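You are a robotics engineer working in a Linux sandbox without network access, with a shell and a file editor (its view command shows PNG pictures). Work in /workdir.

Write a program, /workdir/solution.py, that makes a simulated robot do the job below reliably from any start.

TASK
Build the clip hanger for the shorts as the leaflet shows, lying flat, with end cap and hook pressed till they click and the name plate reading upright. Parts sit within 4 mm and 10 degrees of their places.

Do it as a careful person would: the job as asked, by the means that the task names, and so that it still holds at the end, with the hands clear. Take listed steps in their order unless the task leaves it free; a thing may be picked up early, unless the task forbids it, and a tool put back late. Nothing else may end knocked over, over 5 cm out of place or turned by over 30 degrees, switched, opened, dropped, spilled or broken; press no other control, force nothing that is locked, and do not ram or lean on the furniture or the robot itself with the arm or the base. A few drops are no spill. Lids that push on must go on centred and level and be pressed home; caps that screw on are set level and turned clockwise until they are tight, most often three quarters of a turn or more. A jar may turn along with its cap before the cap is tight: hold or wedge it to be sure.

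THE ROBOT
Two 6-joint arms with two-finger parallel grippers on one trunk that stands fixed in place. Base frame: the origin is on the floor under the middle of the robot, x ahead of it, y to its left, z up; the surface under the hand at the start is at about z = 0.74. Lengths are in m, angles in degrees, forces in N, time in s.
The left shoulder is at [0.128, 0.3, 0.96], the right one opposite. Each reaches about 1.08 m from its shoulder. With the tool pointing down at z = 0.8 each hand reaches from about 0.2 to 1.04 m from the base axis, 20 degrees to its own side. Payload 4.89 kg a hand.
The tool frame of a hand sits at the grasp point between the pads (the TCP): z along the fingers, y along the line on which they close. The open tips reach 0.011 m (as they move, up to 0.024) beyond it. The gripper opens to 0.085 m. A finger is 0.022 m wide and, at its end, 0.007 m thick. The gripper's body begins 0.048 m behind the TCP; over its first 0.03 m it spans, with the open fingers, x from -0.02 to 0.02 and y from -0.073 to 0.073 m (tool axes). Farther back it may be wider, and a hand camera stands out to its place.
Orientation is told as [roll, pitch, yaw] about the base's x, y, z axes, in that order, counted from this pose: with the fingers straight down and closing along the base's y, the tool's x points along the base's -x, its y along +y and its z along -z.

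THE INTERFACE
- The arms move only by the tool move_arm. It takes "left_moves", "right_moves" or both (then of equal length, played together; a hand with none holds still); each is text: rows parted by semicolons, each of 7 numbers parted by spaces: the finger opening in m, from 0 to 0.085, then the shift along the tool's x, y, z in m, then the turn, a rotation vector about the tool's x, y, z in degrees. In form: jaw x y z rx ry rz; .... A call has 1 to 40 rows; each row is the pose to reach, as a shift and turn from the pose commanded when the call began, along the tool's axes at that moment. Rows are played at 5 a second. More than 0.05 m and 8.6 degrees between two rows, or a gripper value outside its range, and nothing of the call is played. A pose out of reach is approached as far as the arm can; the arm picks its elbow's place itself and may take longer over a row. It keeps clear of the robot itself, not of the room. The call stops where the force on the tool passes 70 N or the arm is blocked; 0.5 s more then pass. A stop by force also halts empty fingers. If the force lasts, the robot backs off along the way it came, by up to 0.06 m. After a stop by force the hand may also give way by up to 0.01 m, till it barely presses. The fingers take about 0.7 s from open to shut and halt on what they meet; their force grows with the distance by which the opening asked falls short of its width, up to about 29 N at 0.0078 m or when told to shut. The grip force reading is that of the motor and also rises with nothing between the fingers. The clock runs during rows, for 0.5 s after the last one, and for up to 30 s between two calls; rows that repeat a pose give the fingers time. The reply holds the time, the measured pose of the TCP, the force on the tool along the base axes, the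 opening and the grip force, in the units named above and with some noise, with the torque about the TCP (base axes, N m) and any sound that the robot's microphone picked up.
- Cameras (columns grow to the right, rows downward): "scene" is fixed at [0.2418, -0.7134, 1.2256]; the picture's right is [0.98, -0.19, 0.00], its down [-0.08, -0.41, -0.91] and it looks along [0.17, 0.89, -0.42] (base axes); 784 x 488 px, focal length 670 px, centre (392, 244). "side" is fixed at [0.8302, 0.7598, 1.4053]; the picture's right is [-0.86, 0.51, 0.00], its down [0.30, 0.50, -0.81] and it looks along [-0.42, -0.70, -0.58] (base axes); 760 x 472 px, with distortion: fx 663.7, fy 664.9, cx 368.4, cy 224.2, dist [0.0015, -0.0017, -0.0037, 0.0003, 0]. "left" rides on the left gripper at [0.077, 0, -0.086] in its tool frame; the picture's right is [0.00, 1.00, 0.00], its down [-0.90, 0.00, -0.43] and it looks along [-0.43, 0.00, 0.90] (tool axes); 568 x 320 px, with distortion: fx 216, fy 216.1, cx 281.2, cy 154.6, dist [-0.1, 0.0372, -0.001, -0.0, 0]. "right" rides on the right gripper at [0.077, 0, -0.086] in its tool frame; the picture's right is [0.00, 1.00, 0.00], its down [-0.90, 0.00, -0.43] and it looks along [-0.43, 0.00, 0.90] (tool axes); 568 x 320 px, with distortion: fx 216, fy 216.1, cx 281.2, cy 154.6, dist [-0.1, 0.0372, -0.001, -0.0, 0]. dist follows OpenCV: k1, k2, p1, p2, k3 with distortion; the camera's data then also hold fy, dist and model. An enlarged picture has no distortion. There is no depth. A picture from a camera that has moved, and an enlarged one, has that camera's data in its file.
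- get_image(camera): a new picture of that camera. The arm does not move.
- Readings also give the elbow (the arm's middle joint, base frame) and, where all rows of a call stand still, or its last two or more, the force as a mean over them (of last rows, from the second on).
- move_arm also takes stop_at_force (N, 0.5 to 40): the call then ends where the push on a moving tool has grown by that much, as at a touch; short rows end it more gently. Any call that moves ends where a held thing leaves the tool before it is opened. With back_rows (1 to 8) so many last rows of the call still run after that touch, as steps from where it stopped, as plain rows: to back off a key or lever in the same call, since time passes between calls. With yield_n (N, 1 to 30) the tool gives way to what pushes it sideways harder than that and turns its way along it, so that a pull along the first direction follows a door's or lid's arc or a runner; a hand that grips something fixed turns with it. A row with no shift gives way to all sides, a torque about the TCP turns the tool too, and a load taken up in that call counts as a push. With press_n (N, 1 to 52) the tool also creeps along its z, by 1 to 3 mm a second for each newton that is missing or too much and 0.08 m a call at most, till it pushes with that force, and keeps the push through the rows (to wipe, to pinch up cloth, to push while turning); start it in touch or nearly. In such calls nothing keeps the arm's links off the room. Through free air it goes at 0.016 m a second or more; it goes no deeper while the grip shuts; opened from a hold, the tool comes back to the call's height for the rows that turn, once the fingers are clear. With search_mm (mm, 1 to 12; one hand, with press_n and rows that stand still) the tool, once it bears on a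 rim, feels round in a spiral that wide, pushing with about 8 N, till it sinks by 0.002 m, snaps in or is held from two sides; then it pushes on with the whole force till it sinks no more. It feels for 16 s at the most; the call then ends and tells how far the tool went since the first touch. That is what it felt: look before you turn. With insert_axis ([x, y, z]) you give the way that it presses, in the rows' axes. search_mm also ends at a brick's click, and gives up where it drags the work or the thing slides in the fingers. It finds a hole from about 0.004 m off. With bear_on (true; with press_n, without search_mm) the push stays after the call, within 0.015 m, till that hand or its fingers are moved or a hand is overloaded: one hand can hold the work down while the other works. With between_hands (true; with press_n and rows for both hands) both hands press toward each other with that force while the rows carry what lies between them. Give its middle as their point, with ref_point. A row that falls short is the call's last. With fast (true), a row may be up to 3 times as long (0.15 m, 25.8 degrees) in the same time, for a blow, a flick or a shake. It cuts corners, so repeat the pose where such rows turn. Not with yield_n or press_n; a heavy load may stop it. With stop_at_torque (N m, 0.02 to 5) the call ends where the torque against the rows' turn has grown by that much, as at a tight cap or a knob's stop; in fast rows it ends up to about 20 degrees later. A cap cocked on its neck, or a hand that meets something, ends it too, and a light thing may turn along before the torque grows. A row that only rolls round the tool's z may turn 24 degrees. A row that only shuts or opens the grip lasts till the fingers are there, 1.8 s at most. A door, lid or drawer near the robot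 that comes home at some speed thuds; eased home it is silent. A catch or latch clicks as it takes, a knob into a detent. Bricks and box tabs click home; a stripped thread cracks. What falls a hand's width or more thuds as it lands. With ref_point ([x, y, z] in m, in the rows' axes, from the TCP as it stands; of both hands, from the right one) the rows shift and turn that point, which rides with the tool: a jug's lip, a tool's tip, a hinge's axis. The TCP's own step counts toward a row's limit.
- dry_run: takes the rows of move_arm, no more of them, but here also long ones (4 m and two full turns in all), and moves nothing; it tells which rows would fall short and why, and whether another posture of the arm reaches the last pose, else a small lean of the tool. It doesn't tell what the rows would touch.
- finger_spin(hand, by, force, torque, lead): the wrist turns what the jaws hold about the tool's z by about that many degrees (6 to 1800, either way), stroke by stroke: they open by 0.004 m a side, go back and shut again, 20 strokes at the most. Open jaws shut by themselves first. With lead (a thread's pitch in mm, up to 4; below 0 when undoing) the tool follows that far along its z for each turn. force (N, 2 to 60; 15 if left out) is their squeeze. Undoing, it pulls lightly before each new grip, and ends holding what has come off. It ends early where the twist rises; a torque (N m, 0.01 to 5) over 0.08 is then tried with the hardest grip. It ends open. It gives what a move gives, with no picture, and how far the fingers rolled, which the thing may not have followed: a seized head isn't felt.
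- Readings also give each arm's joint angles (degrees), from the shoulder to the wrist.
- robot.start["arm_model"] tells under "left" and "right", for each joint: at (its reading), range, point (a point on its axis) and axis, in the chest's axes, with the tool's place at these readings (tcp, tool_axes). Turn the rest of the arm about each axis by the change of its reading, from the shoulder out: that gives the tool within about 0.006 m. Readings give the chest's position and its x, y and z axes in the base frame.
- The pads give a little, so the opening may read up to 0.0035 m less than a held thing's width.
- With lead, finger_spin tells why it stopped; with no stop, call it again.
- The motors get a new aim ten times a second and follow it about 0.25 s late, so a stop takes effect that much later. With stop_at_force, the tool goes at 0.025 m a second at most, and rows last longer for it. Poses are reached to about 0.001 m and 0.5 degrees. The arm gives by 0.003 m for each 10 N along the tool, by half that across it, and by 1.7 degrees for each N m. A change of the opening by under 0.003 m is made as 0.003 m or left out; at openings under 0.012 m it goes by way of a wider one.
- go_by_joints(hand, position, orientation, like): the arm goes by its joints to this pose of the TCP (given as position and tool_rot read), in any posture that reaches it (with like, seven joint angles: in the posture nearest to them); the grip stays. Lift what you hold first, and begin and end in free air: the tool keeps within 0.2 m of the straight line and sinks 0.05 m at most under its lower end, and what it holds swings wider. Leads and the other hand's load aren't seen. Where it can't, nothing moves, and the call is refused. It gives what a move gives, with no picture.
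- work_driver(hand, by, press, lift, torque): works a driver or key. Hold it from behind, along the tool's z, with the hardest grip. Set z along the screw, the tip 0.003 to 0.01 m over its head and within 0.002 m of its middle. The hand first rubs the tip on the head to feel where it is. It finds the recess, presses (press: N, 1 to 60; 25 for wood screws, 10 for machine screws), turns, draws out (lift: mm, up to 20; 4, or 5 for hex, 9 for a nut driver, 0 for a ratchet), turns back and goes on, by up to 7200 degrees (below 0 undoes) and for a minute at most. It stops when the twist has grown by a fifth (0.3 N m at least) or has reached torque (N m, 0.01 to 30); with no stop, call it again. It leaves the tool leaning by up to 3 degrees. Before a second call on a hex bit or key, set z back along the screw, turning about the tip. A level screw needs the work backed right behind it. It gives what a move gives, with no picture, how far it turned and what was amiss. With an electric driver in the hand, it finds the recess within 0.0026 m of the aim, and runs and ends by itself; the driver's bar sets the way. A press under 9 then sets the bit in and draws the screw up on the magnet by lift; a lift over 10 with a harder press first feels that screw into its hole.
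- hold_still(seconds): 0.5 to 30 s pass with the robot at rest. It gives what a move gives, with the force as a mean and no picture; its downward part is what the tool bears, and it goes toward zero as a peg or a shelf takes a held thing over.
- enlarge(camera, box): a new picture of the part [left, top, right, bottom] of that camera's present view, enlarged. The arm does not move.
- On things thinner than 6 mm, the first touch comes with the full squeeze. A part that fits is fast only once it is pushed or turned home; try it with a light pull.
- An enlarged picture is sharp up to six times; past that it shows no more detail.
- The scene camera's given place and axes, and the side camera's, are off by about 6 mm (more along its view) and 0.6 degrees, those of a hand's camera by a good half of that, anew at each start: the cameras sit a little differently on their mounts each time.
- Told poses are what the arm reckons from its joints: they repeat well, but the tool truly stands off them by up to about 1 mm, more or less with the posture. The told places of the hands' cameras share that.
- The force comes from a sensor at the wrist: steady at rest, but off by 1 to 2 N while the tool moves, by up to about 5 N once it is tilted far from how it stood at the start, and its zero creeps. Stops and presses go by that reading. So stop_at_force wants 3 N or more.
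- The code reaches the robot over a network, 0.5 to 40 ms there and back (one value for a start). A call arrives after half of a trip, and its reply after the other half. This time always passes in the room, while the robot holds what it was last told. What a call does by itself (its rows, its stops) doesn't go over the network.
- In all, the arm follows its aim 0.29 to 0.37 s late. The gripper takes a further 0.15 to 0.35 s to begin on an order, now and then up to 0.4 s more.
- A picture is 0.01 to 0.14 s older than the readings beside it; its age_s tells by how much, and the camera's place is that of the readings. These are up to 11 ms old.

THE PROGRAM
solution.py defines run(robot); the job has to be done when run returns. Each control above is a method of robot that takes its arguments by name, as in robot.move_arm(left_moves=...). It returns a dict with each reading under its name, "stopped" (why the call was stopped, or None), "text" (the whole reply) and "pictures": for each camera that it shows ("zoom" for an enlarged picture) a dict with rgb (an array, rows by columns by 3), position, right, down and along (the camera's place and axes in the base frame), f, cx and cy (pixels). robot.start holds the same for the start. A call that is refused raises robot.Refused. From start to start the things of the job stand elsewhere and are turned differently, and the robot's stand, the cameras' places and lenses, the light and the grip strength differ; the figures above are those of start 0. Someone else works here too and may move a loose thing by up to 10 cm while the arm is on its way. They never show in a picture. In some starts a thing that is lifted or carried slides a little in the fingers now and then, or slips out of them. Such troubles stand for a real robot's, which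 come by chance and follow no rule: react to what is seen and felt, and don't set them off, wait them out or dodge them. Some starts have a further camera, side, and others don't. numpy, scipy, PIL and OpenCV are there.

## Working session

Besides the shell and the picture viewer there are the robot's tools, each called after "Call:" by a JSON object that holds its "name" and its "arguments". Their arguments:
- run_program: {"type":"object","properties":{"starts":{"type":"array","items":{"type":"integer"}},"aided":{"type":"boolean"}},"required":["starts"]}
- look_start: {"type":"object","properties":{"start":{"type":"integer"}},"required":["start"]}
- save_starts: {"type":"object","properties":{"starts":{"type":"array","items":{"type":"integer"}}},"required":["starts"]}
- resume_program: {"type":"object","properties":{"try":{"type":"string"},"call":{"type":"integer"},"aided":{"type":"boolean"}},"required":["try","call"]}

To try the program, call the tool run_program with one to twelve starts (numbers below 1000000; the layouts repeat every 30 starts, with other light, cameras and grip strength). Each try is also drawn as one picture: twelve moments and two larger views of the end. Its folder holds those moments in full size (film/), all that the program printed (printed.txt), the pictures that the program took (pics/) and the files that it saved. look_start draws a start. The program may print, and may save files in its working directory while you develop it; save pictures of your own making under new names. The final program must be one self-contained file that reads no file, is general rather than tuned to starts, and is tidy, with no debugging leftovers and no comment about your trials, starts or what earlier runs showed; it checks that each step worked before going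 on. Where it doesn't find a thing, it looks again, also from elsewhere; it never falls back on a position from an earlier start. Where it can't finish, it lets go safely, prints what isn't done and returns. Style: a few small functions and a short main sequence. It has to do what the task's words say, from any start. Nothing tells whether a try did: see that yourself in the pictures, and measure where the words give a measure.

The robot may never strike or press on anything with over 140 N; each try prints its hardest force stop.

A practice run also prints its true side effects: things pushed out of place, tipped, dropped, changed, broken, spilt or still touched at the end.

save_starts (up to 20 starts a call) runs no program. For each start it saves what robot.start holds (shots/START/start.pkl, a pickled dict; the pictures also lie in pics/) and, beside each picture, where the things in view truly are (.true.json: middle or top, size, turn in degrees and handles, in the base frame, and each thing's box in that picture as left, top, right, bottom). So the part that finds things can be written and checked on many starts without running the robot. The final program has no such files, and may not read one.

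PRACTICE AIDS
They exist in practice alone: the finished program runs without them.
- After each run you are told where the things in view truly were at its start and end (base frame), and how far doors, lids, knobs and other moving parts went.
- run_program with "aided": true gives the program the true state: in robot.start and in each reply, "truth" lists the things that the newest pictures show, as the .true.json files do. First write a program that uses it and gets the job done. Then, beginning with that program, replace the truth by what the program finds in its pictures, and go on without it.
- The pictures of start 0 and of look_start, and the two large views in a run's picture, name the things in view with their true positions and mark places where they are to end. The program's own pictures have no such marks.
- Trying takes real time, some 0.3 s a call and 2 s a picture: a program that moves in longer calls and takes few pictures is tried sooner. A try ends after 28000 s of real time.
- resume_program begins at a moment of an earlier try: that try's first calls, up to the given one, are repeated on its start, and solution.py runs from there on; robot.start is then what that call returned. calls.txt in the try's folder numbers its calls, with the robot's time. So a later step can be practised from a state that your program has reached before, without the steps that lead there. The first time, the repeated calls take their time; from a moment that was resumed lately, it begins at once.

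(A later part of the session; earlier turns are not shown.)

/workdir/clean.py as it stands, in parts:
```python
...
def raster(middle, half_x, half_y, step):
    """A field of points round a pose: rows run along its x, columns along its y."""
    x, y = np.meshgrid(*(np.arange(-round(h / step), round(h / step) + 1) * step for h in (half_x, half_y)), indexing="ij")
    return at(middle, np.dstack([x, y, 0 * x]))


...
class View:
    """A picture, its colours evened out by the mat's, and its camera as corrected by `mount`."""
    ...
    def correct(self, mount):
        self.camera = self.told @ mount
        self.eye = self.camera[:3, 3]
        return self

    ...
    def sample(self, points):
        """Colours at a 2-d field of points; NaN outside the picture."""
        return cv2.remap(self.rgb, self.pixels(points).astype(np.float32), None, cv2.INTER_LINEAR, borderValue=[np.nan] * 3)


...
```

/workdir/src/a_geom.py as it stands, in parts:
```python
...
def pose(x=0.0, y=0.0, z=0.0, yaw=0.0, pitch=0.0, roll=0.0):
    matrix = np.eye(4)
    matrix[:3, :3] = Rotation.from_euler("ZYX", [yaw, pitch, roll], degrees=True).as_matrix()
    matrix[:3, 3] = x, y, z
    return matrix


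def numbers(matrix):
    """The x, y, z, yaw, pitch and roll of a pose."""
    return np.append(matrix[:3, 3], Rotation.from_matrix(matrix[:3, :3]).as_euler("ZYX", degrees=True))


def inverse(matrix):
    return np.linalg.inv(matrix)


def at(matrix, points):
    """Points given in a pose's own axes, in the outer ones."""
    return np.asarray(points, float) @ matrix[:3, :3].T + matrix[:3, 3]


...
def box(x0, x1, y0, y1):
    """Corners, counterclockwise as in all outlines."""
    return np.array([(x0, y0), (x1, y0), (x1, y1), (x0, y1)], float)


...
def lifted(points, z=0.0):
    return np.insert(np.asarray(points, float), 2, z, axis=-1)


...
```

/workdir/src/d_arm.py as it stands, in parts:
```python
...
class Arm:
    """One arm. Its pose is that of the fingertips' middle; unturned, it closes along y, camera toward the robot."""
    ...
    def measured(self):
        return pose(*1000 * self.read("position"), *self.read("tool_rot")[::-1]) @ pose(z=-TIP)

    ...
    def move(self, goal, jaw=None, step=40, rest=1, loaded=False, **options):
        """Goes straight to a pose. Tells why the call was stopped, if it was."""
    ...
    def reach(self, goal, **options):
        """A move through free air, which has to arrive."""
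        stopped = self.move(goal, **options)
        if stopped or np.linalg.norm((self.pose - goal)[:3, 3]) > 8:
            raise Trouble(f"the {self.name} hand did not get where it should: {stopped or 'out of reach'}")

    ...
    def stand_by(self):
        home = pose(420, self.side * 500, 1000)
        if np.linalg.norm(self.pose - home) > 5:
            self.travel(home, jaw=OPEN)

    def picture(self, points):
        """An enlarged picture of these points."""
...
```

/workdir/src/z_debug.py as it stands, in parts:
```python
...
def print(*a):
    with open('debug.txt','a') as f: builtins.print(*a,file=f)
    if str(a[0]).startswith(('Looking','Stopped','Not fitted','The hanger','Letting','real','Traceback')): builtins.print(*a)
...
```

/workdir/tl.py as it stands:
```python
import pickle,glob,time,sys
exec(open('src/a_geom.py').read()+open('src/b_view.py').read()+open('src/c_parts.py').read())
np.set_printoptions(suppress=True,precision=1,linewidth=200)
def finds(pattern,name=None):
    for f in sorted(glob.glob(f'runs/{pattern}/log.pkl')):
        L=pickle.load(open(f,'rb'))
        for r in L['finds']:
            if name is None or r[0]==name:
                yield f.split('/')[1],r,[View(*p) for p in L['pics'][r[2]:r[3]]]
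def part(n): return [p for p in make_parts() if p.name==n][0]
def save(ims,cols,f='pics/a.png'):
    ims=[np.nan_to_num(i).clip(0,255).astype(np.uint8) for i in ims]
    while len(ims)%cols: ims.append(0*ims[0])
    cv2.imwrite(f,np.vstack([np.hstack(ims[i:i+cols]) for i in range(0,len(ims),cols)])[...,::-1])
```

```bash
cd /workdir; awk '/^thread/{p=1} p' runs/019_start3/debug.txt | grep -v '^   survey' | cut -c1-200 | head -90
```

```text
thread rod t=186/166
  find frame (right) pic 28 sc 0.96 [490.4  30.  754.4  -0.1  -0.   -0. ] 0.92 | true [490.  30. 754.] yaw -90.0 tilt 90 z [746. 762.] | seat err 
  find sleeve (right) pic 29 sc 0.91 [450.6  29.3 754.4  90.   -0.   -0. ] 0.97 | true [450.  30. 754.] yaw -178.0 tilt 90 z [746. 762.] | seat err [-0.7 -0.2  0.1]
  find right clip (right) pic 30 sc 0.96 [440.8 -93.  754.4   0.1  -0.    0. ] 0.97 | true [440. -93. 754.] yaw -90.0 tilt 0 z [746. 762.] | seat err [ 0.5 -0.   0.1]
  find left clip (right) pic 31 sc 0.98 [441.3 153.4 754.4   0.2  -0.    0. ] 0.97 | true [441. 153. 754.] yaw -90.0 tilt 0 z [746. 762.] | seat err [0.8 0.3 0.2]
  find rod (right) pic 32 sc 0.79 [312.5  10.6 759.4  90.    0.   -0. ] 0.87 [312.5  10.9 759.8  90.   -0.1  -1. ] 0.87 | true [312.  11. 759.] yaw -180.0 tilt 90 z [752. 766.] | seat err 
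      t209 right [312.5 -36.4 753.9  90.    0.   -0. ] err [ 0.22 -0.3   0.04  0.15 -0.   -0.1 ] F [ 0.2 -0.4  0.9] w 21.9  
      t210 right [312.5 -36.4 753.9  90.    0.   -0. ] err [ 0.22 -0.3   0.04 -0.25 -0.   -0.1 ] F [ 0.6 -0.4  1.4] w 5.7  
      t217 left [470.6 174.  775.8  -0.1  -0.   -0. ] err [-0.27  0.23 -0.22  0.26  0.    0.3 ] F [-0.6  0.3  0.2] w 0.0  
      t219 left [470.6 174.  765.4  -0.1  -0.   -0. ] err [-0.07  0.17  0.04  0.26  0.    0.4 ] F [-0.7 -0.1  0.4] w 0.0  
      t221 left [470.6 174.  765.4   0.   -0.    0.1] err [ 0.01  0.05 -3.97 -0.22  0.1  -0.12] F [-3.   0.9 11.6] w 0.0  
      t224 right [ 450.  -345.5  748.9   89.9    0.    -0. ] err [ 0.48  0.08  0.14 -0.14 -0.    0.2 ] F [ 0.5 -0.2  0.3] w 5.7  
      t235 right [ 450.2 -141.5  748.9   89.9    0.    -0. ] err [-0.1   0.54 -0.46  0.36  0.2  -0.2 ] F [ 0.3 -0.3  0.1] w 5.7  
      t241 right [ 450.1 -258.   748.9   89.9    0.    -0. ] err [ 0.43  0.03 -0.56 -0.14 -0.1   0.1 ] F [ 0.9 -0.6  0.9] w 25.9  
      t243 right [ 450.1 -257.9  748.7   89.9   -0.     0. ] err [ 0.2   0.12 -0.29 -0.1  -0.07  0.07] F [ 1.  -0.9  0.5] w 14.0  
      t249 right [ 450.2 -141.   748.9   89.9    0.    -0. ] err [-0.5   0.26 -0.36  0.16  0.2   0.1 ] F [ 0.1 -1.3  0.1] w 14.0  
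      t251 right [ 450.2 -135.   748.9   89.9    0.    -0. ] err [-0.7   0.23 -0.16  0.26  0.2   0.  ] F [ 1.1 -3.4  0.2] w 14.0  
press_cap end cap t=254/254
  find frame (left) pic 34 sc 0.92 [492.   31.  753.8  -0.   -0.   -0. ] 0.85 | true [490.  30. 754.] yaw -90.0 tilt 90 z [746. 762.] | seat err 
  find end cap (left) pic 35 sc 0.94 [374.2 280.4 752.6  89.9   0.   -0. ] 0.84 | true [372. 279. 753.] yaw 90.0 tilt 90 z [746. 759.] | seat err 
      t270 left [374.2 284.4 747.8  89.9   0.   -0. ] err [-0.14  0.24  0.08  0.32 -0.2  -0.3 ] F [-0.4 -0.1  0.6] w 25.7  
      t271 left [374.2 284.4 747.8  89.9   0.   -0. ] err [-0.25  0.33  0.08 -0.18  0.3  -0.1 ] F [-0.7 -0.3  0.3] w 15.7  
      t277 right [ 452.  -158.   776.4   90.     0.    -0. ] err [-0.33  0.54 -0.86 -0.3  -0.1   0.  ] F [ 0.3 -0.7  0.9] w 0.0  
      t279 right [ 452.  -158.   748.3   90.     0.    -0. ] err [-0.13  0.24 -0.42  0.2  -0.1   0.  ] F [ 0.  -0.5  0.6] w 0.0  
      t281 right [ 452.  -152.   748.3   90.     0.    -0. ] err [-0.23 -0.36 -0.12  0.2  -0.1   0.  ] F [ 0.  -0.3  0.7] w 0.0  
      t284 left [452.1 214.5 749.   90.    0.   -0. ] err [ 0.21 -0.44  0.38  0.2  -0.2   0.  ] F [-0.8 -0.3  0.5] w 15.7  
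      t287 left [452.1 202.5 749.   90.    0.   -0. ] err [ 6.88  0.2  -0.22 -0.2   0.1   0.1 ] F [-0.6  1.  -0.2] w 15.7  stopped in row 4 (left hand): the force on the tool changed by as much
      t290 left [453.6 202.5 749.   90.    0.   -0. ] err [ 6.28  0.51 -0.12 -0.2  -0.6  -0.1 ] F [-0.7  0.8  0. ] w 15.7  stopped in row 3 (left hand): the force on the tool changed by as much
      t293 left [452.1 202.5 747.5  90.    0.   -0. ] err [ 5.61 -0.26  0.18 -0.2  -0.2   0.2 ] F [-0.6  2.   0.1] w 15.7  stopped in row 3 (left hand): the force on the tool changed by as much
      t296 left [452.1 202.5 750.5  90.    0.   -0. ] err [ 4.68 -0.7   0.28 -0.1  -0.6   0.1 ] F [-0.7  0.5 -0.3] w 15.7  stopped in row 3 (left hand): the force on the tool changed by as much
      t300 left [450.6 202.5 749.   90.    0.   -0. ] err [ 0.38 -0.09 -0.22 -0.1   0.1  -0.1 ] F [-0.7  0.2 -0.6] w 15.7  
      t301 left [450.6 199.5 749.   90.    0.   -0. ] err [ 0.48  0.41  0.28 -0.1   0.1  -0.1 ] F [-0.5  1.2 -0.8] w 15.7  
      t302 left [450.6 197.5 749.   90.    0.   -0. ] err [ 0.48  0.31 -0.12 -0.1   0.1  -0.1 ] F [-0.5  1.4 -0.8] w 15.7  
      t303 left [450.6 195.5 749.   90.    0.   -0. ] err [ 1.37  0.41 -0.22 -0.1  -0.1  -0.1 ] F [-0.6  4.1 -0.2] w 15.7  
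      t304 left [450.6 193.5 749.   90.    0.   -0. ] err [ 1.95  0.51  0.18 -0.1  -0.3  -0.1 ] F [-0.9  7.2 -0.9] w 15.7  
      t305 left [450.6 191.5 749.   90.    0.   -0. ] err [ 3.09  0.21 -0.22  0.   -0.4  -0.1 ] F [-1.1 10.2 -0.1] w 15.7  
      t306 left [450.6 189.5 749.   90.    0.   -0. ] err [ 3.48  0.71 -0.62 -0.1  -0.6  -0.1 ] F [-0.6 12.  -0.6] w 15.7 snap 
      t308 left [450.6 195.5 749.   90.    0.   -0. ] err [-0.07  0.31  0.08 -0.1  -0.   -0.1 ] F [-0.9  1.5 -1.3] w 15.7  
set_in cube t=313/310
  find frame (right) pic 36 sc 0.90 [490.6  24.9 754.4  -0.1  -0.   -0. ] 0.89 | true [490.  25. 754.] yaw -90.0 tilt 90 z [746. 762.] | seat err 
  find cube (right) pic 37 sc 0.93 [ 530.5 -210.2  754.4    0.1   -0.     0. ] 1.00 | true [ 530. -210.  754.] yaw 0.0 tilt 90 z [746. 762.] | seat err 
      t330 right [ 530.5 -214.7  749.4  -89.9    0.     0. ] err [-0.19  0.24 -0.36  0.19 -0.    0.2 ] F [-0.3  0.   1. ] w 25.9  
      t332 right [ 530.5 -214.7  749.4  -89.9    0.     0. ] err [-0.19  0.04 -0.06 -0.31 -0.    0.2 ] F [ 0.1 -0.1  0.8] w 15.9  
      t339 right [553.8  24.9 756.4  -0.1  -0.   -0. ] err [-0.36  0.01 -0.46  0.07  0.1  -0.3 ] F [-0.5  0.2  0.5] w 15.9  
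      t341 right [553.8  24.9 748.9  -0.1  -0.   -0. ] err [-0.26  0.01  0.34  0.07  0.1  -0.3 ] F [ 0.8 -0.4  2.7] w 15.9  
  find cube (right) pic 39 sc 0.91 [549.7  24.8 754.4   0.1   0.   -0. ] 1.00 | true [549.  25. 754.] yaw 90.0 tilt 90 z [746. 762.] | seat err [ 0.4 -0.1  0.2]
press_hook hook t=345/316
  find frame (left) pic 40 sc 0.91 [492.6  26.1 753.8   0.   -0.   -0. ] 0.89 | true [490.  25. 754.] yaw -90.0 tilt 90 z [746. 762.] | seat err 
  find cube (left) pic 41 sc 0.90 [551.1  26.1 753.8   0.1   0.   -0. ] 1.00 | true [549.  25. 754.] yaw 90.0 tilt 90 z [746. 762.] | seat err [-0.2 -0.   0.1]
  find hook (left) pic 42 sc 0.92 [585.4 271.1 755.8   0.   -0.    0. ] 0.81 [585.3 271.2 756.3   0.   -0.1   0.2] 0.82 | true [585. 270. 756.] yaw -90.0 tilt 90 z [751. 761.] | seat err 
      t364 left [577.6 271.1 751.3   0.   10.    0. ] err [-0.38 -0.03  0.18 -0.02  0.    0.  ] F [-0.6 -0.3  0.8] w 20.8  
      t366 left [577.6 271.1 751.3   0.   10.    0. ] err [-0.39  0.07  0.28 -0.02  0.    0.  ] F [-0.9  0.   0.8] w 4.9  
      t375 right [485.6  26.1 753.3   0.  -30.   -0. ] err [ 0.31 -0.4  -1.28 -0.28  0.2   0.04] F [ 0.9 -0.3  0.6] w 35.1  
      t377 right [490.1  26.1 753.3   0.  -30.   -0. ] err [ 0.32 -0.3   0.34 -0.28  0.2   0.04] F [-0.9  0.   0.8] w 35.1  
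      t380 left [611.8  26.2 749.3   0.   10.   -0. ] err [ 0.14  0.33  0.47 -0.02  0.    0.  ] F [-0.5  0.   0.2] w 4.9  
      t383 left [579.8  26.2 749.3   0.   10.   -0. ] err [-0.09 -0.06  0.03 -0.02  0.    0.  ] F [-0.5 -0.4 -0.7] w 4.9  
      t384 left [576.8  26.2 749.3   0.   10.   -0. ] err [ 0.7  -0.26  0.17 -0.02  0.    0.  ] F [-0.5 -0.6 -0.1] w 4.9  
      t385 left [574.8  26.2 749.3   0.   10.   -0. ] err [ 0.32 -0.06 -0.   -0.02  0.    0.  ] F [-0.3 -0.5 -0.1] w 4.9  
      t386 left [572.8  26.2 749.3   0.   10.   -0. ] err [ 0.67 -0.35 -0.05 -0.12 -0.1   0.02] F [ 1.7 -0.3  0. ] w 4.9  
      t388 left [570.8  26.2 749.3   0.   10.   -0. ] err [ 1.59 -0.05  0.21 -0.02 -0.2   0.  ] F [ 4.3 -0.3 -0.6] w 4.9  
      t389 left [568.8  26.2 749.3   0.   10.   -0. ] err [ 2.54  0.39  0.46 -0.02 -0.4   0.1 ] F [ 8.4  0.2 -0.6] w 4.9  
      t390 left [566.8  26.2 749.3   0.   10.   -0. ] err [ 3.28  0.45  1.09 -0.02 -0.5   0.  ] F [11.7 -0.2 -1.3] w 4.9  
      t391 left [564.8  26.2 749.3   0.   10.   -0. ] err [ 4.19  0.44  1.84  0.08 -0.8  -0.01] F [14.7 -0.3 -1.6] w 4.9  
      t392 left [562.8  26.2 749.3   0.   10.   -0. ] err [ 5.52  0.54  2.58  0.08 -0.9  -0.01] F [16.5  0.  -2.1] w 4.9  
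      t393 left [560.8  26.2 749.3   0.   10.   -0. ] err [ 5.92  0.64  2.53  0.08 -1.1  -0.01] F [18.1 -0.2 -2.6] w 4.9 snap 
      t396 left [572.8  26.2 749.3   0.   10.   -0. ] err [-0.2  -0.71  0.19 -0.12 -0.3   0.12] F [-0.5  0.5 -2. ] w 4.9  
set_in name plate t=400/398
  find frame (right) pic 44 sc 0.94 [491.8  25.5 754.4   0.1  -0.   -0. ] 0.93 | true [492.  25. 754.] yaw -90.0 tilt 90 z [746. 762.] | seat err 
  find name plate (right) pic 45 sc 0.77 [ 507.7 -305.2  752.4   16.5   -0.     0. ] 0.97 | true [ 507. -305.  752.] yaw 16.0 tilt 0 z [746. 758.] | seat err 
      t413 right [ 507.7 -305.2  752.4   16.5   -0.     0. ] err [ 0.54  0.57 -0.16 -0.19  0.    0.1 ] F [ 0.3 -1.1  0.7] w 25.1  
      t415 right [ 507.7 -305.2  752.4   16.5   -0.     0. ] err [ 0.54  0.57 -0.26 -0.19  0.    0.1 ] F [ 0.5 -0.8  0.7] w 14.9  
      t423 right [512.8  25.5 764.9 -89.9  -0.    0. ] err [ 0.29 -0.61  2.94  0.18  0.1   0.2 ] F [ 1.5 -1.2  0.5] w 14.9  stopped in row 4 (right hand): the force on the tool changed by as muc
      t426 right [512.8  26.3 764.9 -89.9  -0.    0. ] err [-0.51  0.1   3.34  0.18  0.1   0.2 ] F [ 0.  -0.4  1.1] w 14.9  stopped in row 3 (right hand): the force on the tool changed by as muc
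      t429 right [512.   25.5 764.9 -89.9  -0.    0. ] err [-0.11  0.29  3.14  0.18  0.1   0.2 ] F [ 1.1 -0.8  0.8] w 14.9  stopped in row 3 (right hand): the force on the tool changed by as muc
      t432 right [513.6  25.5 764.9 -89.9  -0.    0. ] err [-0.31 -0.25  3.44  0.18  0.1   0.1 ] F [ 1.  -0.6  1.4] w 14.9  stopped in row 3 (right hand): the force on the tool changed by as muc
      t436 right [512.8  24.7 764.9 -89.9  -0.    0. ] err [-0.11  0.19  2.24  0.18  0.1   0.2 ] F [0.3 0.  0.7] w 14.9  stopped in row 3 (right hand): the force on the tool changed by as muc
      t439 right [512.   26.3 764.9 -89.9  -0.    0. ] err [-0.11  0.39  3.04  0.18  0.1   0.2 ] F [ 0.2 -0.9  1.4] w 14.9  stopped in row 3 (right hand): the force on the tool changed by as muc
      t442 right [513.6  26.3 764.9 -89.9  -0.    0. ] err [-0.51 -0.    3.24  0.18  0.1   0.2 ] F [ 0.3 -0.4  1.5] w 14.9  stopped in row 3 (right hand): the force on the tool changed by as muc
      t445 right [512.   24.7 764.9 -89.9  -0.    0. ] err [ 0.49  0.09 -0.06  0.18  0.1   0.2 ] F [ 0.5 -1.   1.3] w 14.9  
      t446 right [512.   24.7 762.9 -89.9  -0.    0. ] err [ 0.33 -0.01  0.34  0.18  0.    0.2 ] F [ 1.4 -0.8  2.8] w 14.9  
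  find name plate (right) pic 46 sc 0.00 [511.8   8.6 763.4 -53.7  -0.    0. ] 0.12 | true [512.  26. 763.] yaw -90.0 tilt 0 z [757. 769.] | seat err [ 0. -0. -0.]
Looking again: the name plate is not where it was
recover  t=452/404
survey  t=459/454
set_in name plate t=471/454
  find frame (right) pic 51 sc 0.85 [491.7  25.7 754.4   0.2  -0.   -0. ] 0.94 | true [492.  25. 754.] yaw -90.0 tilt 90 z [746. 762.] | seat err 
  find name plate (right) pic 52 sc 0.00 [290.   14.5 752.4 135.    0.    0. ] 0.00 | true [512.  26. 763.] yaw -90.0 tilt 0 z [757. 769.] | seat err 
Looking again: the name plate is not where it was
recover  t=481/454
survey  t=487/482
```

View /workdir/runs/019_start3/film.png

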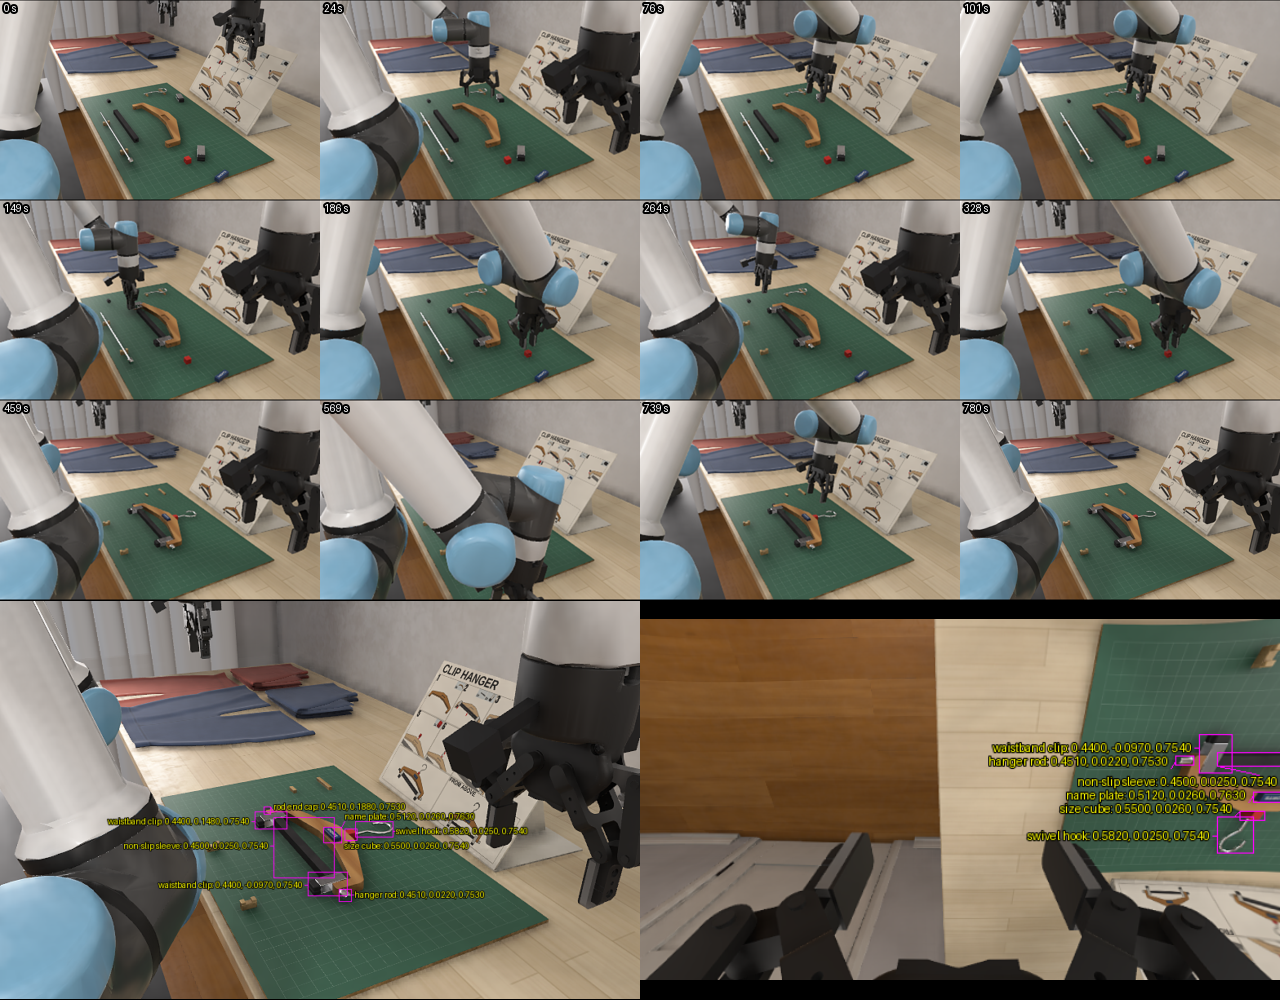

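```bash
cd /workdir; f(){ grep -v '^   survey' runs/019_start$1/debug.txt | sed 's/  */ /g; s/stopped in row.*/STOP/' | cut -c1-190; }; f 5 | awk '/^set_in left/{p=1} /^lay_aside|^thread/{p=0} p' | grep -v 'find frame'; echo ======; f 1 | awk '/^set_in cube/{p=1} p' | head -22; echo =====; for s in 0 4 6; do f $s | grep -B6 -m2 -E 'Looking again: the (sleeve|right clip)'; echo; done
```

```text
set_in left clip t=124/30
 find left clip (left) pic 24 sc 0.97 [600.1 293.6 754.3 146.9 -0. -0. ] 0.97 | true [599. 293. 754.] yaw 57.0 tilt 0 z [746. 762.] | seat err 
 t143 left [614.3 284.4 749.3 146.9 -0. -0. ] err [ 0.13 -0.41 -0.1 0.08 -0.2 -0.1 ] F [-0.2 0. 0.2] w 32.0 
 t145 left [614.3 284.4 749.3 146.9 -0. -0. ] err [ 0.08 -0.29 0.1 0.18 -0.2 0. ] F [-0.2 -0.1 0.8] w 22.1 
 t154 left [373.5 104. 756.3 0.1 -0. -0. ] err [-0.36 0.16 0.4 -0.11 -0.1 0.1 ] F [-0.1 -0.1 0.5] w 22.1 
 t156 left [373.5 104. 748.8 0.1 -0. -0. ] err [-0.06 0.06 0.5 -0.11 -0.1 0.1 ] F [-0.4 0.5 0.3] w 22.1 STOP
 find left clip (left) pic 25 sc 0.96 [393.1 104.9 754.3 0.2 0. 0. ] 0.97 | true [392. 104. 754.] yaw -90.0 tilt 0 z [746. 762.] | seat err [2.6 0.9 0.1]
Looking again: the left clip is off its place
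recover t=128/161
survey t=164/167
set_in left clip t=180/167
 find left clip (left) pic 31 sc 0.97 [393.2 104.9 754.3 0.1 0. 0. ] 0.97 | true [392. 104. 754.] yaw -90.0 tilt 0 z [746. 762.] | seat err 
 t204 left [376.2 104.9 749.3 0.1 0. 0. ] err [ 0.05 -0.2 0.5 0.32 0.1 -0. ] F [-0.4 0.1 0.3] w 32.3 
 t205 left [376.2 104.9 749.3 0.1 0. 0. ] err [ 0.05 -0.2 0.5 -0.18 0.1 -0. ] F [-0.2 -0.1 0.4] w 22.1 
 t210 left [373.4 104.2 756.3 0.1 -0. -0. ] err [-0.35 0.19 -0. 0.31 0.1 0. ] F [0.4 0.2 0.2] w 22.1 
 t212 left [373.4 104.2 748.8 0.1 -0. -0. ] err [-0.55 -0.01 1. 0.31 0.1 0. ] F [ 0.1 -0.1 0.4] w 22.1 STOP
 find left clip (left) pic 32 sc 0.96 [389.4 105.3 754.3 -0.1 -0. 0. ] 0.97 | true [389. 104. 754.] yaw -90.0 tilt 0 z [746. 762.] | seat err [-1. 1.1 -0.2]
Looking again: the left clip is off its place
recover t=192/217
survey t=220/223
set_in left clip t=235/223
 find left clip (left) pic 38 sc 0.97 [389.6 105.2 754.3 -0.3 -0. 0. ] 0.97 | true [389. 104. 754.] yaw -90.0 tilt 0 z [746. 762.] | seat err 
 t258 left [372.6 105.3 749.3 -0.3 -0. 0. ] err [-0.38 -0.17 0.3 -0.23 0. 0.1 ] F [-0.1 0.4 0.3] w 32.0 
 t259 left [372.6 105.3 749.3 -0.3 -0. 0. ] err [-0.48 -0.17 0.4 -0.23 0. 0.1 ] F [-0.1 0.4 0.6] w 22.1 
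 t264 left [373.3 104.3 756.3 0.1 -0. -0. ] err [-0.3 -0.48 0.2 0.31 0. 0.1 ] F [0. 0.4 0.3] w 22.1 
 t266 left [373.3 104.3 748.8 0.1 -0. -0. ] err [ 0.46 0.09 0.7 0.01 0.1 -0.2 ] F [0.3 0.2 0.7] w 22.1 STOP
 find left clip (left) pic 39 sc 0.97 [391.4 105.1 754.3 -0.4 -0. 0. ] 0.98 | true [390. 104. 754.] yaw -91.0 tilt 0 z [746. 762.] | seat err [ 1.1 0.7 -0.5]
Looking again: the left clip is off its place
recover t=247/271
survey t=273/277
set_in left clip t=289/277
 find left clip (left) pic 45 sc 0.98 [391.2 105.1 754.3 -0.4 -0. 0. ] 0.97 | true [390. 104. 754.] yaw -91.0 tilt 0 z [746. 762.] | seat err 
 t313 left [374.2 105.3 749.3 -0.4 -0. 0. ] err [ 0.2 0.42 -0.4 0.11 0.1 0.2 ] F [ 0.2 -0.1 0.1] w 32.0 
 t315 left [374.2 105.3 749.3 -0.4 -0. 0. ] err [ 0.1 0.23 -0.2 0.11 0.1 -0. ] F [ 0.3 -0.1 0.3] w 22.1 
 t320 left [373.7 104.7 756.3 -0. -0. -0. ] err [-0.06 -0.16 -0.4 0.02 -0.1 0. ] F [ 0.1 -0.1 0.2] w 22.1 
 t322 left [373.7 104.7 748.8 -0. -0. -0. ] err [-0.02 -0.26 0.6 0.02 -0.2 0. ] F [ 0.6 -0.1 1. ] w 22.1 
 find left clip (left) pic 46 sc 0.97 [390.7 105.2 754.3 -0.6 -0. 0. ] 0.97 | true [390. 104. 754.] yaw -91.0 tilt 0 z [746. 762.] | seat err [ 0. 0.6 -0.6]
 find cube (right) pic 47 sc 0.94 [ 410.3 -260.1 754.8 0.1 -0. -0. ] 1.00 | true [ 410. -260. 754.] yaw -90.0 tilt 90 z [746. 762.] | seat err 
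======
set_in cube t=326/324
 find frame (right) pic 41 sc 0.93 [490.4 -21.9 754.2 -0.5 -0. -0. ] 0.96 | true [491. -22. 754.] yaw -91.0 tilt 90 z [746. 762.] | seat err 
 find cube (right) pic 42 sc 0.93 [ 405.6 -326.5 754.2 1.2 0. 0. ] 1.00 | true [ 405. -326. 754.] yaw -89.0 tilt 90 z [746. 762.] | seat err 
 t343 right [ 410.1 -326.4 749.2 1.2 0. 0. ] err [-0.15 0.33 0.54 -0.07 0.2 0.2 ] F [0.4 0. 0.1] w 26.4 
 t344 right [ 410.1 -326.4 749.2 1.2 0. 0. ] err [ 0.07 0.39 -0.56 -0.07 -0.3 0.1 ] F [0.4 0.9 0.4] w 16.0 
 t351 right [553.6 -22.4 756.2 -0.5 -0. -0. ] err [-0.68 0.09 8.44 0.02 0. -0.1 ] F [0.1 0. 1.4] w 16.0 STOP
 t354 right [552.8 -22.4 756.2 -0.5 -0. -0. ] err [-0.38 0.29 8.54 0.02 0. -0.1 ] F [ 0.8 -0.6 0.2] w 16.0 STOP
 t358 right [553.6 -23.2 756.2 -0.5 -0. -0. ] err [ 0.73 -0.2 0.14 0.02 0. -0.1 ] F [ 0.9 -0.1 0.2] w 16.0 
 t359 right [553.6 -23.2 748.7 -0.5 -0. -0. ] err [ 0.03 -0. 0.04 0.02 0. -0.1 ] F [0.3 0.2 0.8] w 16.0 STOP
 find cube (right) pic 44 sc 0.91 [548.5 -23.4 754.2 -0.5 0. 0. ] 1.00 | true [548. -23. 754.] yaw -90.0 tilt 90 z [746. 762.] | seat err [-0.5 -1. -0. ]
Looking again: the cube is off its place
recover t=364/330
survey t=370/365
set_in cube t=382/365
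 find frame (right) pic 49 sc 0.93 [490.2 -22. 754.2 -0.4 -0. -0. ] 0.96 | true [490. -22. 754.] yaw -90.0 tilt 90 z [746. 762.] | seat err 
 find cube (right) pic 50 sc 0.92 [548.5 -23.7 754.2 -0.6 0. 0. ] 1.00 | true [548. -23. 754.] yaw -90.0 tilt 90 z [746. 762.] | seat err 
lay_aside cube t=396/365
 t401 right [548.4 -28.5 749.2 -90.6 0. -0. ] err [ 0.29 0.23 12.44 -0.01 -0. -0.1 ] F [0.4 0.4 1.5] w 25.6 STOP
Looking again: the right hand met something on its way down
recover t=401/365
survey t=407/402
set_in cube t=419/402
=====
 t228 right [ 414.5 -160. 749.2 0.1 -0. -0. ] err [ 0.35 -0.17 0.31 0.04 0.3 0. ] F [ 0.1 -0.2 -0.2] w 15.8 
 t235 right [ 480. -157.2 757.2 90. 0. 0. ] err [-0.21 -0.2 0.11 -0.2 -0.2 -0.4 ] F [-0.2 0.2 -0.1] w 15.8 
 t236 right [ 480. -157.2 748.7 90. 0. 0. ] err [-0.17 -0.25 0.71 -0.2 0.2 0.2 ] F [ 0.8 0.1 -0.2] w 15.8 STOP
thread rod t=239/218
 find frame (right) pic 35 sc 0.96 [439.6 79.9 754.2 -0. -0. -0. ] 0.96 | true [440. 80. 754.] yaw -90.0 tilt 90 z [746. 762.] | seat err 
 find sleeve (right) pic 36 sc 0.00 [402.2 80.9 754.2 85.4 -0. -0. ] 0.05 | true [342. 108. 754.] yaw 180.0 tilt 90 z [746. 762.] | seat err [ 0. -0. -0.]
Looking again: the sleeve is not where it was

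left mount [0.29, 1.87, 9.4, -0.12, 0.08, -0.0] mat [584.0, -68.0, 744.45, 0.11, 0.0, 0.0]
right mount [-1.82, -1.67, -3.28, 0.14, 0.02, 0.29] mat [584.0, -68.0, 746.33, -0.08, 0.0, 0.0]
survey t=45/30
set_in sleeve t=59/30
 find frame (right) pic 17 sc 0.86 [590. -70.1 754.3 0. -0. -0. ] 0.86 | true [590. -70. 754.] yaw -90.0 tilt 90 z [746. 762.] | seat err 
 find sleeve (right) pic 18 sc 0.00 [466. -56.8 754.3 97.9 0. 0. ] 0.00 | true [530. -57. 754.] yaw 1.0 tilt 90 z [746. 762.] | seat err 
Looking again: the sleeve is not where it was
--
 find right clip (right) pic 27 sc 0.96 [ 733.7 -199.9 754.3 39.9 -0. 0. ] 0.97 | true [ 733. -199. 754.] yaw -50.0 tilt 0 z [746. 762.] | seat err 
 t140 right [ 720.6 -210.8 749.3 39.9 -0. 0. ] err [-0.43 0.25 -0.43 -0.11 0. 0.2 ] F [-0.6 0.4 0.5] w 31.9 
 t141 right [ 720.6 -210.8 749.3 39.9 -0. 0. ] err [-0.43 0.25 -0.43 -0.11 0. 0.2 ] F [-0.6 0.4 0.2] w 22.1 
 t147 right [ 522.9 -193.5 756.3 0. -0. -0. ] err [ 0.26 0.08 -0.23 0.2 -0.1 0.1 ] F [-1. 0.2 -0.1] w 22.1 
 t149 right [ 522.9 -193.5 748.8 0. -0. -0. ] err [ 0.46 0.18 -0.03 0.2 -0.1 0.1 ] F [-0.6 0.1 0.8] w 22.1 STOP
 find right clip (right) pic 28 sc 0.97 [ 541. -193.9 754.3 0.3 -0. 0. ] 0.92 | true [ 541. -193. 754.] yaw -90.0 tilt 0 z [746. 762.] | seat err [ 1.1 -0.3 0.3]
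Looking again: the right clip is off its place

 find sleeve (right) pic 18 sc 0.91 [367.3 -40. 754.5 90. -0. 0. ] 0.96 | true [367. -40. 754.] yaw 172.0 tilt 90 z [746. 762.] | seat err 
 t87 right [367.3 -40. 749.5 90. -0. 0. ] err [-0.03 -0.44 -0.5 -0.24 0.2 -0. ] F [ 0.5 -0.3 0.6] w 26.4 
 t88 right [367.3 -40. 749.5 90. -0. 0. ] err [-0.13 -0.04 -0.4 -0.24 0.2 -0. ] F [-0.2 -0.1 0.5] w 15.6 
 t94 right [449.9 -68.8 756.5 90.1 -0. -0. ] err [ 0.72 0.18 -0. 0.25 0.1 0.1 ] F [ 0. -0.2 0.2] w 15.2 
 t96 right [449.9 -68.8 749. 90.1 -0. -0. ] err [ 0.72 0.28 0.6 -0.25 0.1 0.1 ] F [0.3 0. 0.3] w 15.2 
 find sleeve (right) pic 19 sc 0.93 [449.7 -67.4 754.5 89.9 0. -0. ] 0.95 | true [450. -68. 754.] yaw 172.0 tilt 90 z [746. 762.] | seat err [ 1.4 0.2 -0.2]
Looking again: the sleeve is off its place
--
 find right clip (right) pic 28 sc 0.97 [ 594.6 -258.8 754.5 63.7 -0. 0. ] 0.85 | true [ 595. -259. 754.] yaw -26.0 tilt 0 z [746. 762.] | seat err 
 t169 right [ 587.1 -274. 749.5 63.7 -0. 0. ] err [ 0.71 -0.37 -0. 0.26 0.1 -0.1 ] F [-0.1 -0.2 0.7] w 32.0 
 t170 right [ 587.1 -274. 749.5 63.7 -0. 0. ] err [-0.37 -0.45 0.1 0.26 0.1 -0.1 ] F [ 0.1 -0.1 0.4] w 22.0 
 t178 right [ 423.5 -191.7 756.5 0.1 -0. 0. ] err [ 0.58 0.42 -0.1 -0.21 0. 0.2 ] F [-0.5 -0.6 0. ] w 22.0 
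 t179 right [ 423.5 -191.7 749. 0.1 -0. 0. ] err [ 0.58 0.32 0.4 -0.21 0. 0.2 ] F [-0.7 -0.7 0.9] w 22.0 
 find right clip (right) pic 29 sc 0.97 [ 441.5 -191.2 754.5 0.2 -0. 0. ] 0.98 | true [ 441. -191. 754.] yaw -90.0 tilt 0 z [746. 762.] | seat err [1. 0.5 0.1]
Looking again: the right clip is off its place
```

```bash
cd /workdir; cat > src/t_play.py <<'E'

import pickle
def run(robot):
    L,R=Arm(robot,'left'),Arm(robot,'right')
    L.stand_by()
    R.follow=lambda c,s: setattr(R,'pose',c)
    base=pose(520,-130,790)
    R.reach(base,rest=2)
    rng=np.random.default_rng(0); out=[]
    cmds=[(0,0,0)]*2+[(0.1*k,0,0) for k in (1,2,3,4,3,2,1,0)]+[(0,0.1*k,0) for k in (1,2,3,2,1,0)]+[(0,0,-1),(0,0,-2),(0.1,0,-3),(0.5,0,-4),(-0.5,0,-5),(0,0.5,-6),(0,-0.5,-7)]
    for c in cmds:
        g=pose(*c)@base
        R.move(g,rest=2)
        v=R.picture(at(pose(470,-130,746),lifted(box(-25,25,-45,45))))
        out.append((c,numbers(inverse(base)@R.measured()),v.rgb,v.told,v.focal,v.centre))
    pickle.dump(out,open('play.pkl','wb'))
    log=[]
    for k in range(14):
        goal=pose(520+rng.uniform(-60,60),-130+rng.uniform(-40,40),790,rng.choice([0,90]))
        R.move(pose(z=8)@goal,rest=1); R.move(goal,rest=1)
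        errs=[]; cmd=goal
        for it in range(5):
            e=(R.measured()-goal)[:3,3]; errs.append(e)
            cmd=pose(*-e*[1,1,0]*(1 if k%2 else 0.5))@cmd; R.move(cmd,rest=1)
        log.append(errs)
    pickle.dump(log,open('conv.pkl','wb'))
E
cat src/a_geom.py src/b_view.py src/d_arm.py src/t_play.py > solution.py
```

```text
(no output)
```

Call:
{"name": "run_program", "arguments": {"starts": [0], "aided": true}}

```text
start 0: the program ran to its end; ended at 163 s after 146 calls; force stops 0; side effects: none; picture: runs/020_start0/film.png
truly, at the start (base frame, m): waistband clip middle [0.373, 0.288, 0.754], turned -163.0 degrees; waistband clip middle [0.226, -0.075, 0.754], turned 176.0 degrees; non-slip sleeve middle [0.317, 0.11, 0.754], turned 178.0 degrees; hanger rod middle [0.262, 0.06, 0.759], turned -180.0 degrees; size cube middle [0.41, -0.16, 0.754], turned -90.0 degrees; name plate middle [0.577, -0.215, 0.752], turned 149.0 degrees; rod end cap middle [0.322, 0.33, 0.753], turned 90.0 degrees; swivel hook middle [0.534, 0.32, 0.756], turned -90.0 degrees; wooden hanger frame middle [0.44, 0.08, 0.754], turned -90.0 degrees; clip hanger leaflet middle [0.771, 0.079, 0.873], turned -87.0 degrees; green project board middle [0.432, 0.08, 0.75], turned -90.0 degrees
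truly, at the end (base frame, m): waistband clip middle [0.373, 0.288, 0.754], turned -163.0 degrees; waistband clip middle [0.226, -0.075, 0.754], turned 176.0 degrees; non-slip sleeve middle [0.317, 0.11, 0.754], turned 178.0 degrees; hanger rod middle [0.262, 0.06, 0.759], turned -180.0 degrees; size cube middle [0.41, -0.16, 0.754], turned -90.0 degrees; name plate middle [0.577, -0.215, 0.752], turned 149.0 degrees; rod end cap middle [0.322, 0.33, 0.753], turned 90.0 degrees; swivel hook middle [0.534, 0.32, 0.756], turned -90.0 degrees; wooden hanger frame middle [0.44, 0.08, 0.754], turned -90.0 degrees; green project board middle [0.432, 0.08, 0.75], turned -90.0 degrees; clip hanger leaflet middle [0.771, 0.079, 0.873], turned -87.0 degrees
```

```bash
cd /workdir; cat > t11.py <<'E'
from tl import *
np.set_printoptions(precision=2)
out=pickle.load(open('runs/020_start0/play.pkl','rb'))
ref=None
for c,m,rgb,told,f,cen in out:
    v=View.__new__(View); v.rgb,v.told,v.focal,v.centre=rgb,told,f,cen; v.correct(pose(5.06,1.21,2.63,-0.07,-0.23,-0.49))
    im=np.nan_to_num(v.sample(raster(pose(470,-130,746),20,36,0.1))[...,1])
    im=cv2.GaussianBlur(im,(0,0),2)-cv2.GaussianBlur(im,(0,0),20)
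    if ref is None: ref=im
    W=np.eye(2,3,dtype=np.float32)
    cv2.findTransformECC(ref[30:-30,30:-30],im[30:-30,30:-30],W,cv2.MOTION_TRANSLATION)
    print(np.array(c,float),'read',m,'residual',W[::-1,2]*0.1)
for k,errs in enumerate(pickle.load(open('runs/020_start0/conv.pkl','rb'))): print(1 if k%2 else .5,*[e[:2] for e in errs])
E
python3 t11.py
```

```text
[0. 0. 0.] read [ 0.2 -0.3  0.4  0.   0.   0. ] residual [-0.  0.]
[0. 0. 0.] read [ 0.2 -0.3  0.4  0.   0.   0. ] residual [ 0.01 -0.  ]
[0.1 0.  0. ] read [ 0.2 -0.3  0.4  0.   0.   0. ] residual [ 0.01 -0.  ]
[0.2 0.  0. ] read [ 0.2 -0.3  0.4  0.   0.   0. ] residual [-0.01  0.01]
[0.3 0.  0. ] read [ 0.2 -0.3  0.4  0.   0.   0. ] residual [-0.01 -0.  ]
[0.4 0.  0. ] read [ 0.2 -0.3  0.4  0.   0.   0. ] residual [ 0.01 -0.01]
[0.3 0.  0. ] read [ 0.2 -0.3  0.4  0.   0.   0. ] residual [ 0.02 -0.  ]
[0.2 0.  0. ] read [ 0.2 -0.3  0.4  0.   0.   0. ] residual [0. 0.]
[0.1 0.  0. ] read [ 0.2 -0.3  0.4  0.   0.   0. ] residual [-0.01  0.  ]
[0. 0. 0.] read [ 0.2 -0.3  0.4  0.   0.   0. ] residual [ 0.01 -0.  ]
[0.  0.1 0. ] read [ 0.2 -0.3  0.4  0.   0.   0. ] residual [ 0.02 -0.01]
[0.  0.2 0. ] read [ 0.2 -0.3  0.4  0.   0.   0. ] residual [0.02 0.  ]
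[0.  0.3 0. ] read [ 0.2 -0.3  0.4  0.   0.   0. ] residual [0.   0.01]
[0.  0.2 0. ] read [ 0.2 -0.3  0.4  0.   0.   0. ] residual [-0.01  0.  ]
[0.  0.1 0. ] read [ 0.2 -0.3  0.4  0.   0.   0. ] residual [ 0.01 -0.01]
[0. 0. 0.] read [ 0.2 -0.3  0.4  0.   0.   0. ] residual [ 0.02 -0.  ]
[ 0.  0. -1.] read [ 0.1 -0.3 -0.7  0.   0.   0. ] residual [ 0.15 -0.04]
[ 0.  0. -2.] read [ 0.3 -0.4 -1.5  0.   0.   0. ] residual [-0.02  0.09]
[ 0.1  0.  -3. ] read [ 0.2 -0.3 -2.8  0.   0.   0. ] residual [0.   0.01]
[ 0.5  0.  -4. ] read [ 0.2 -0.4 -3.8  0.   0.   0. ] residual [ 0.02 -0.05]
[-0.5  0.  -5. ] read [-0.86  0.   -4.7   0.   -0.1   0.  ] residual [-0.08 -0.1 ]
[ 0.   0.5 -6. ] read [ 0.24 -0.3  -5.9   0.   -0.1   0.  ] residual [ 0.14 -0.17]
[ 0.  -0.5 -7. ] read [ 0.1 -0.2 -6.9  0.   0.   0. ] residual [-0.07  0.01]
0.5 [-0.44 -0.38] [-0.44 -0.38] [0.76 0.82] [-0.44  0.02] [-0.44  0.02]
1 [0.02 0.14] [0.02 0.14] [0.02 0.14] [0.02 0.14] [0.02 0.14]
0.5 [-0.11  0.13] [-0.01  0.23] [-0.01  0.23] [-0.01  0.23] [-0.01  0.23]
1 [-0.12 -0.15] [-0.02 -0.15] [-0.02 -0.15] [-0.02 -0.15] [0.08 0.75]
0.5 [-0.14 -0.14] [-0.24 -0.14] [-0.24 -0.14] [-0.24 -0.14] [-0.24 -0.14]
1 [0.23 0.07] [0.23 0.17] [-0.77  0.17] [-0.07 -0.83] [0.13 0.27]
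0.5 [ 0.32 -0.7 ] [-0.38  0.3 ] [-0.38  0.3 ] [-0.38  0.3 ] [0.82 0.2 ]
1 [ 0.15 -0.03] [0.15 0.07] [0.15 0.07] [0.15 0.07] [0.15 0.07]
0.5 [-0.11 -0.16] [-0.11 -0.16] [-0.11 -0.16] [-0.11 -0.16] [1.19 0.64]
1 [ 0.71 -0.13] [-0.59  0.27] [ 0.61 -0.23] [-0.49  0.17] [-0.49  0.17]
0.5 [ 0.47 -0.08] [ 0.33 -0.08] [ 0.33 -0.08] [ 0.33 -0.08] [-0.67  0.12]
1 [ 0.01 -0.54] [0.41 0.46] [ 0.21 -0.54] [-0.39  0.46] [-0.39  0.46]
0.5 [ 0.36 -0.11] [ 0.36 -0.11] [ 0.36 -0.11] [-0.54 -0.01] [-0.54 -0.11]
1 [ 0.32 -0.29] [ 0.32 -0.29] [ 0.32 -0.29] [-0.58  0.91] [ 0.02 -0.39]
```

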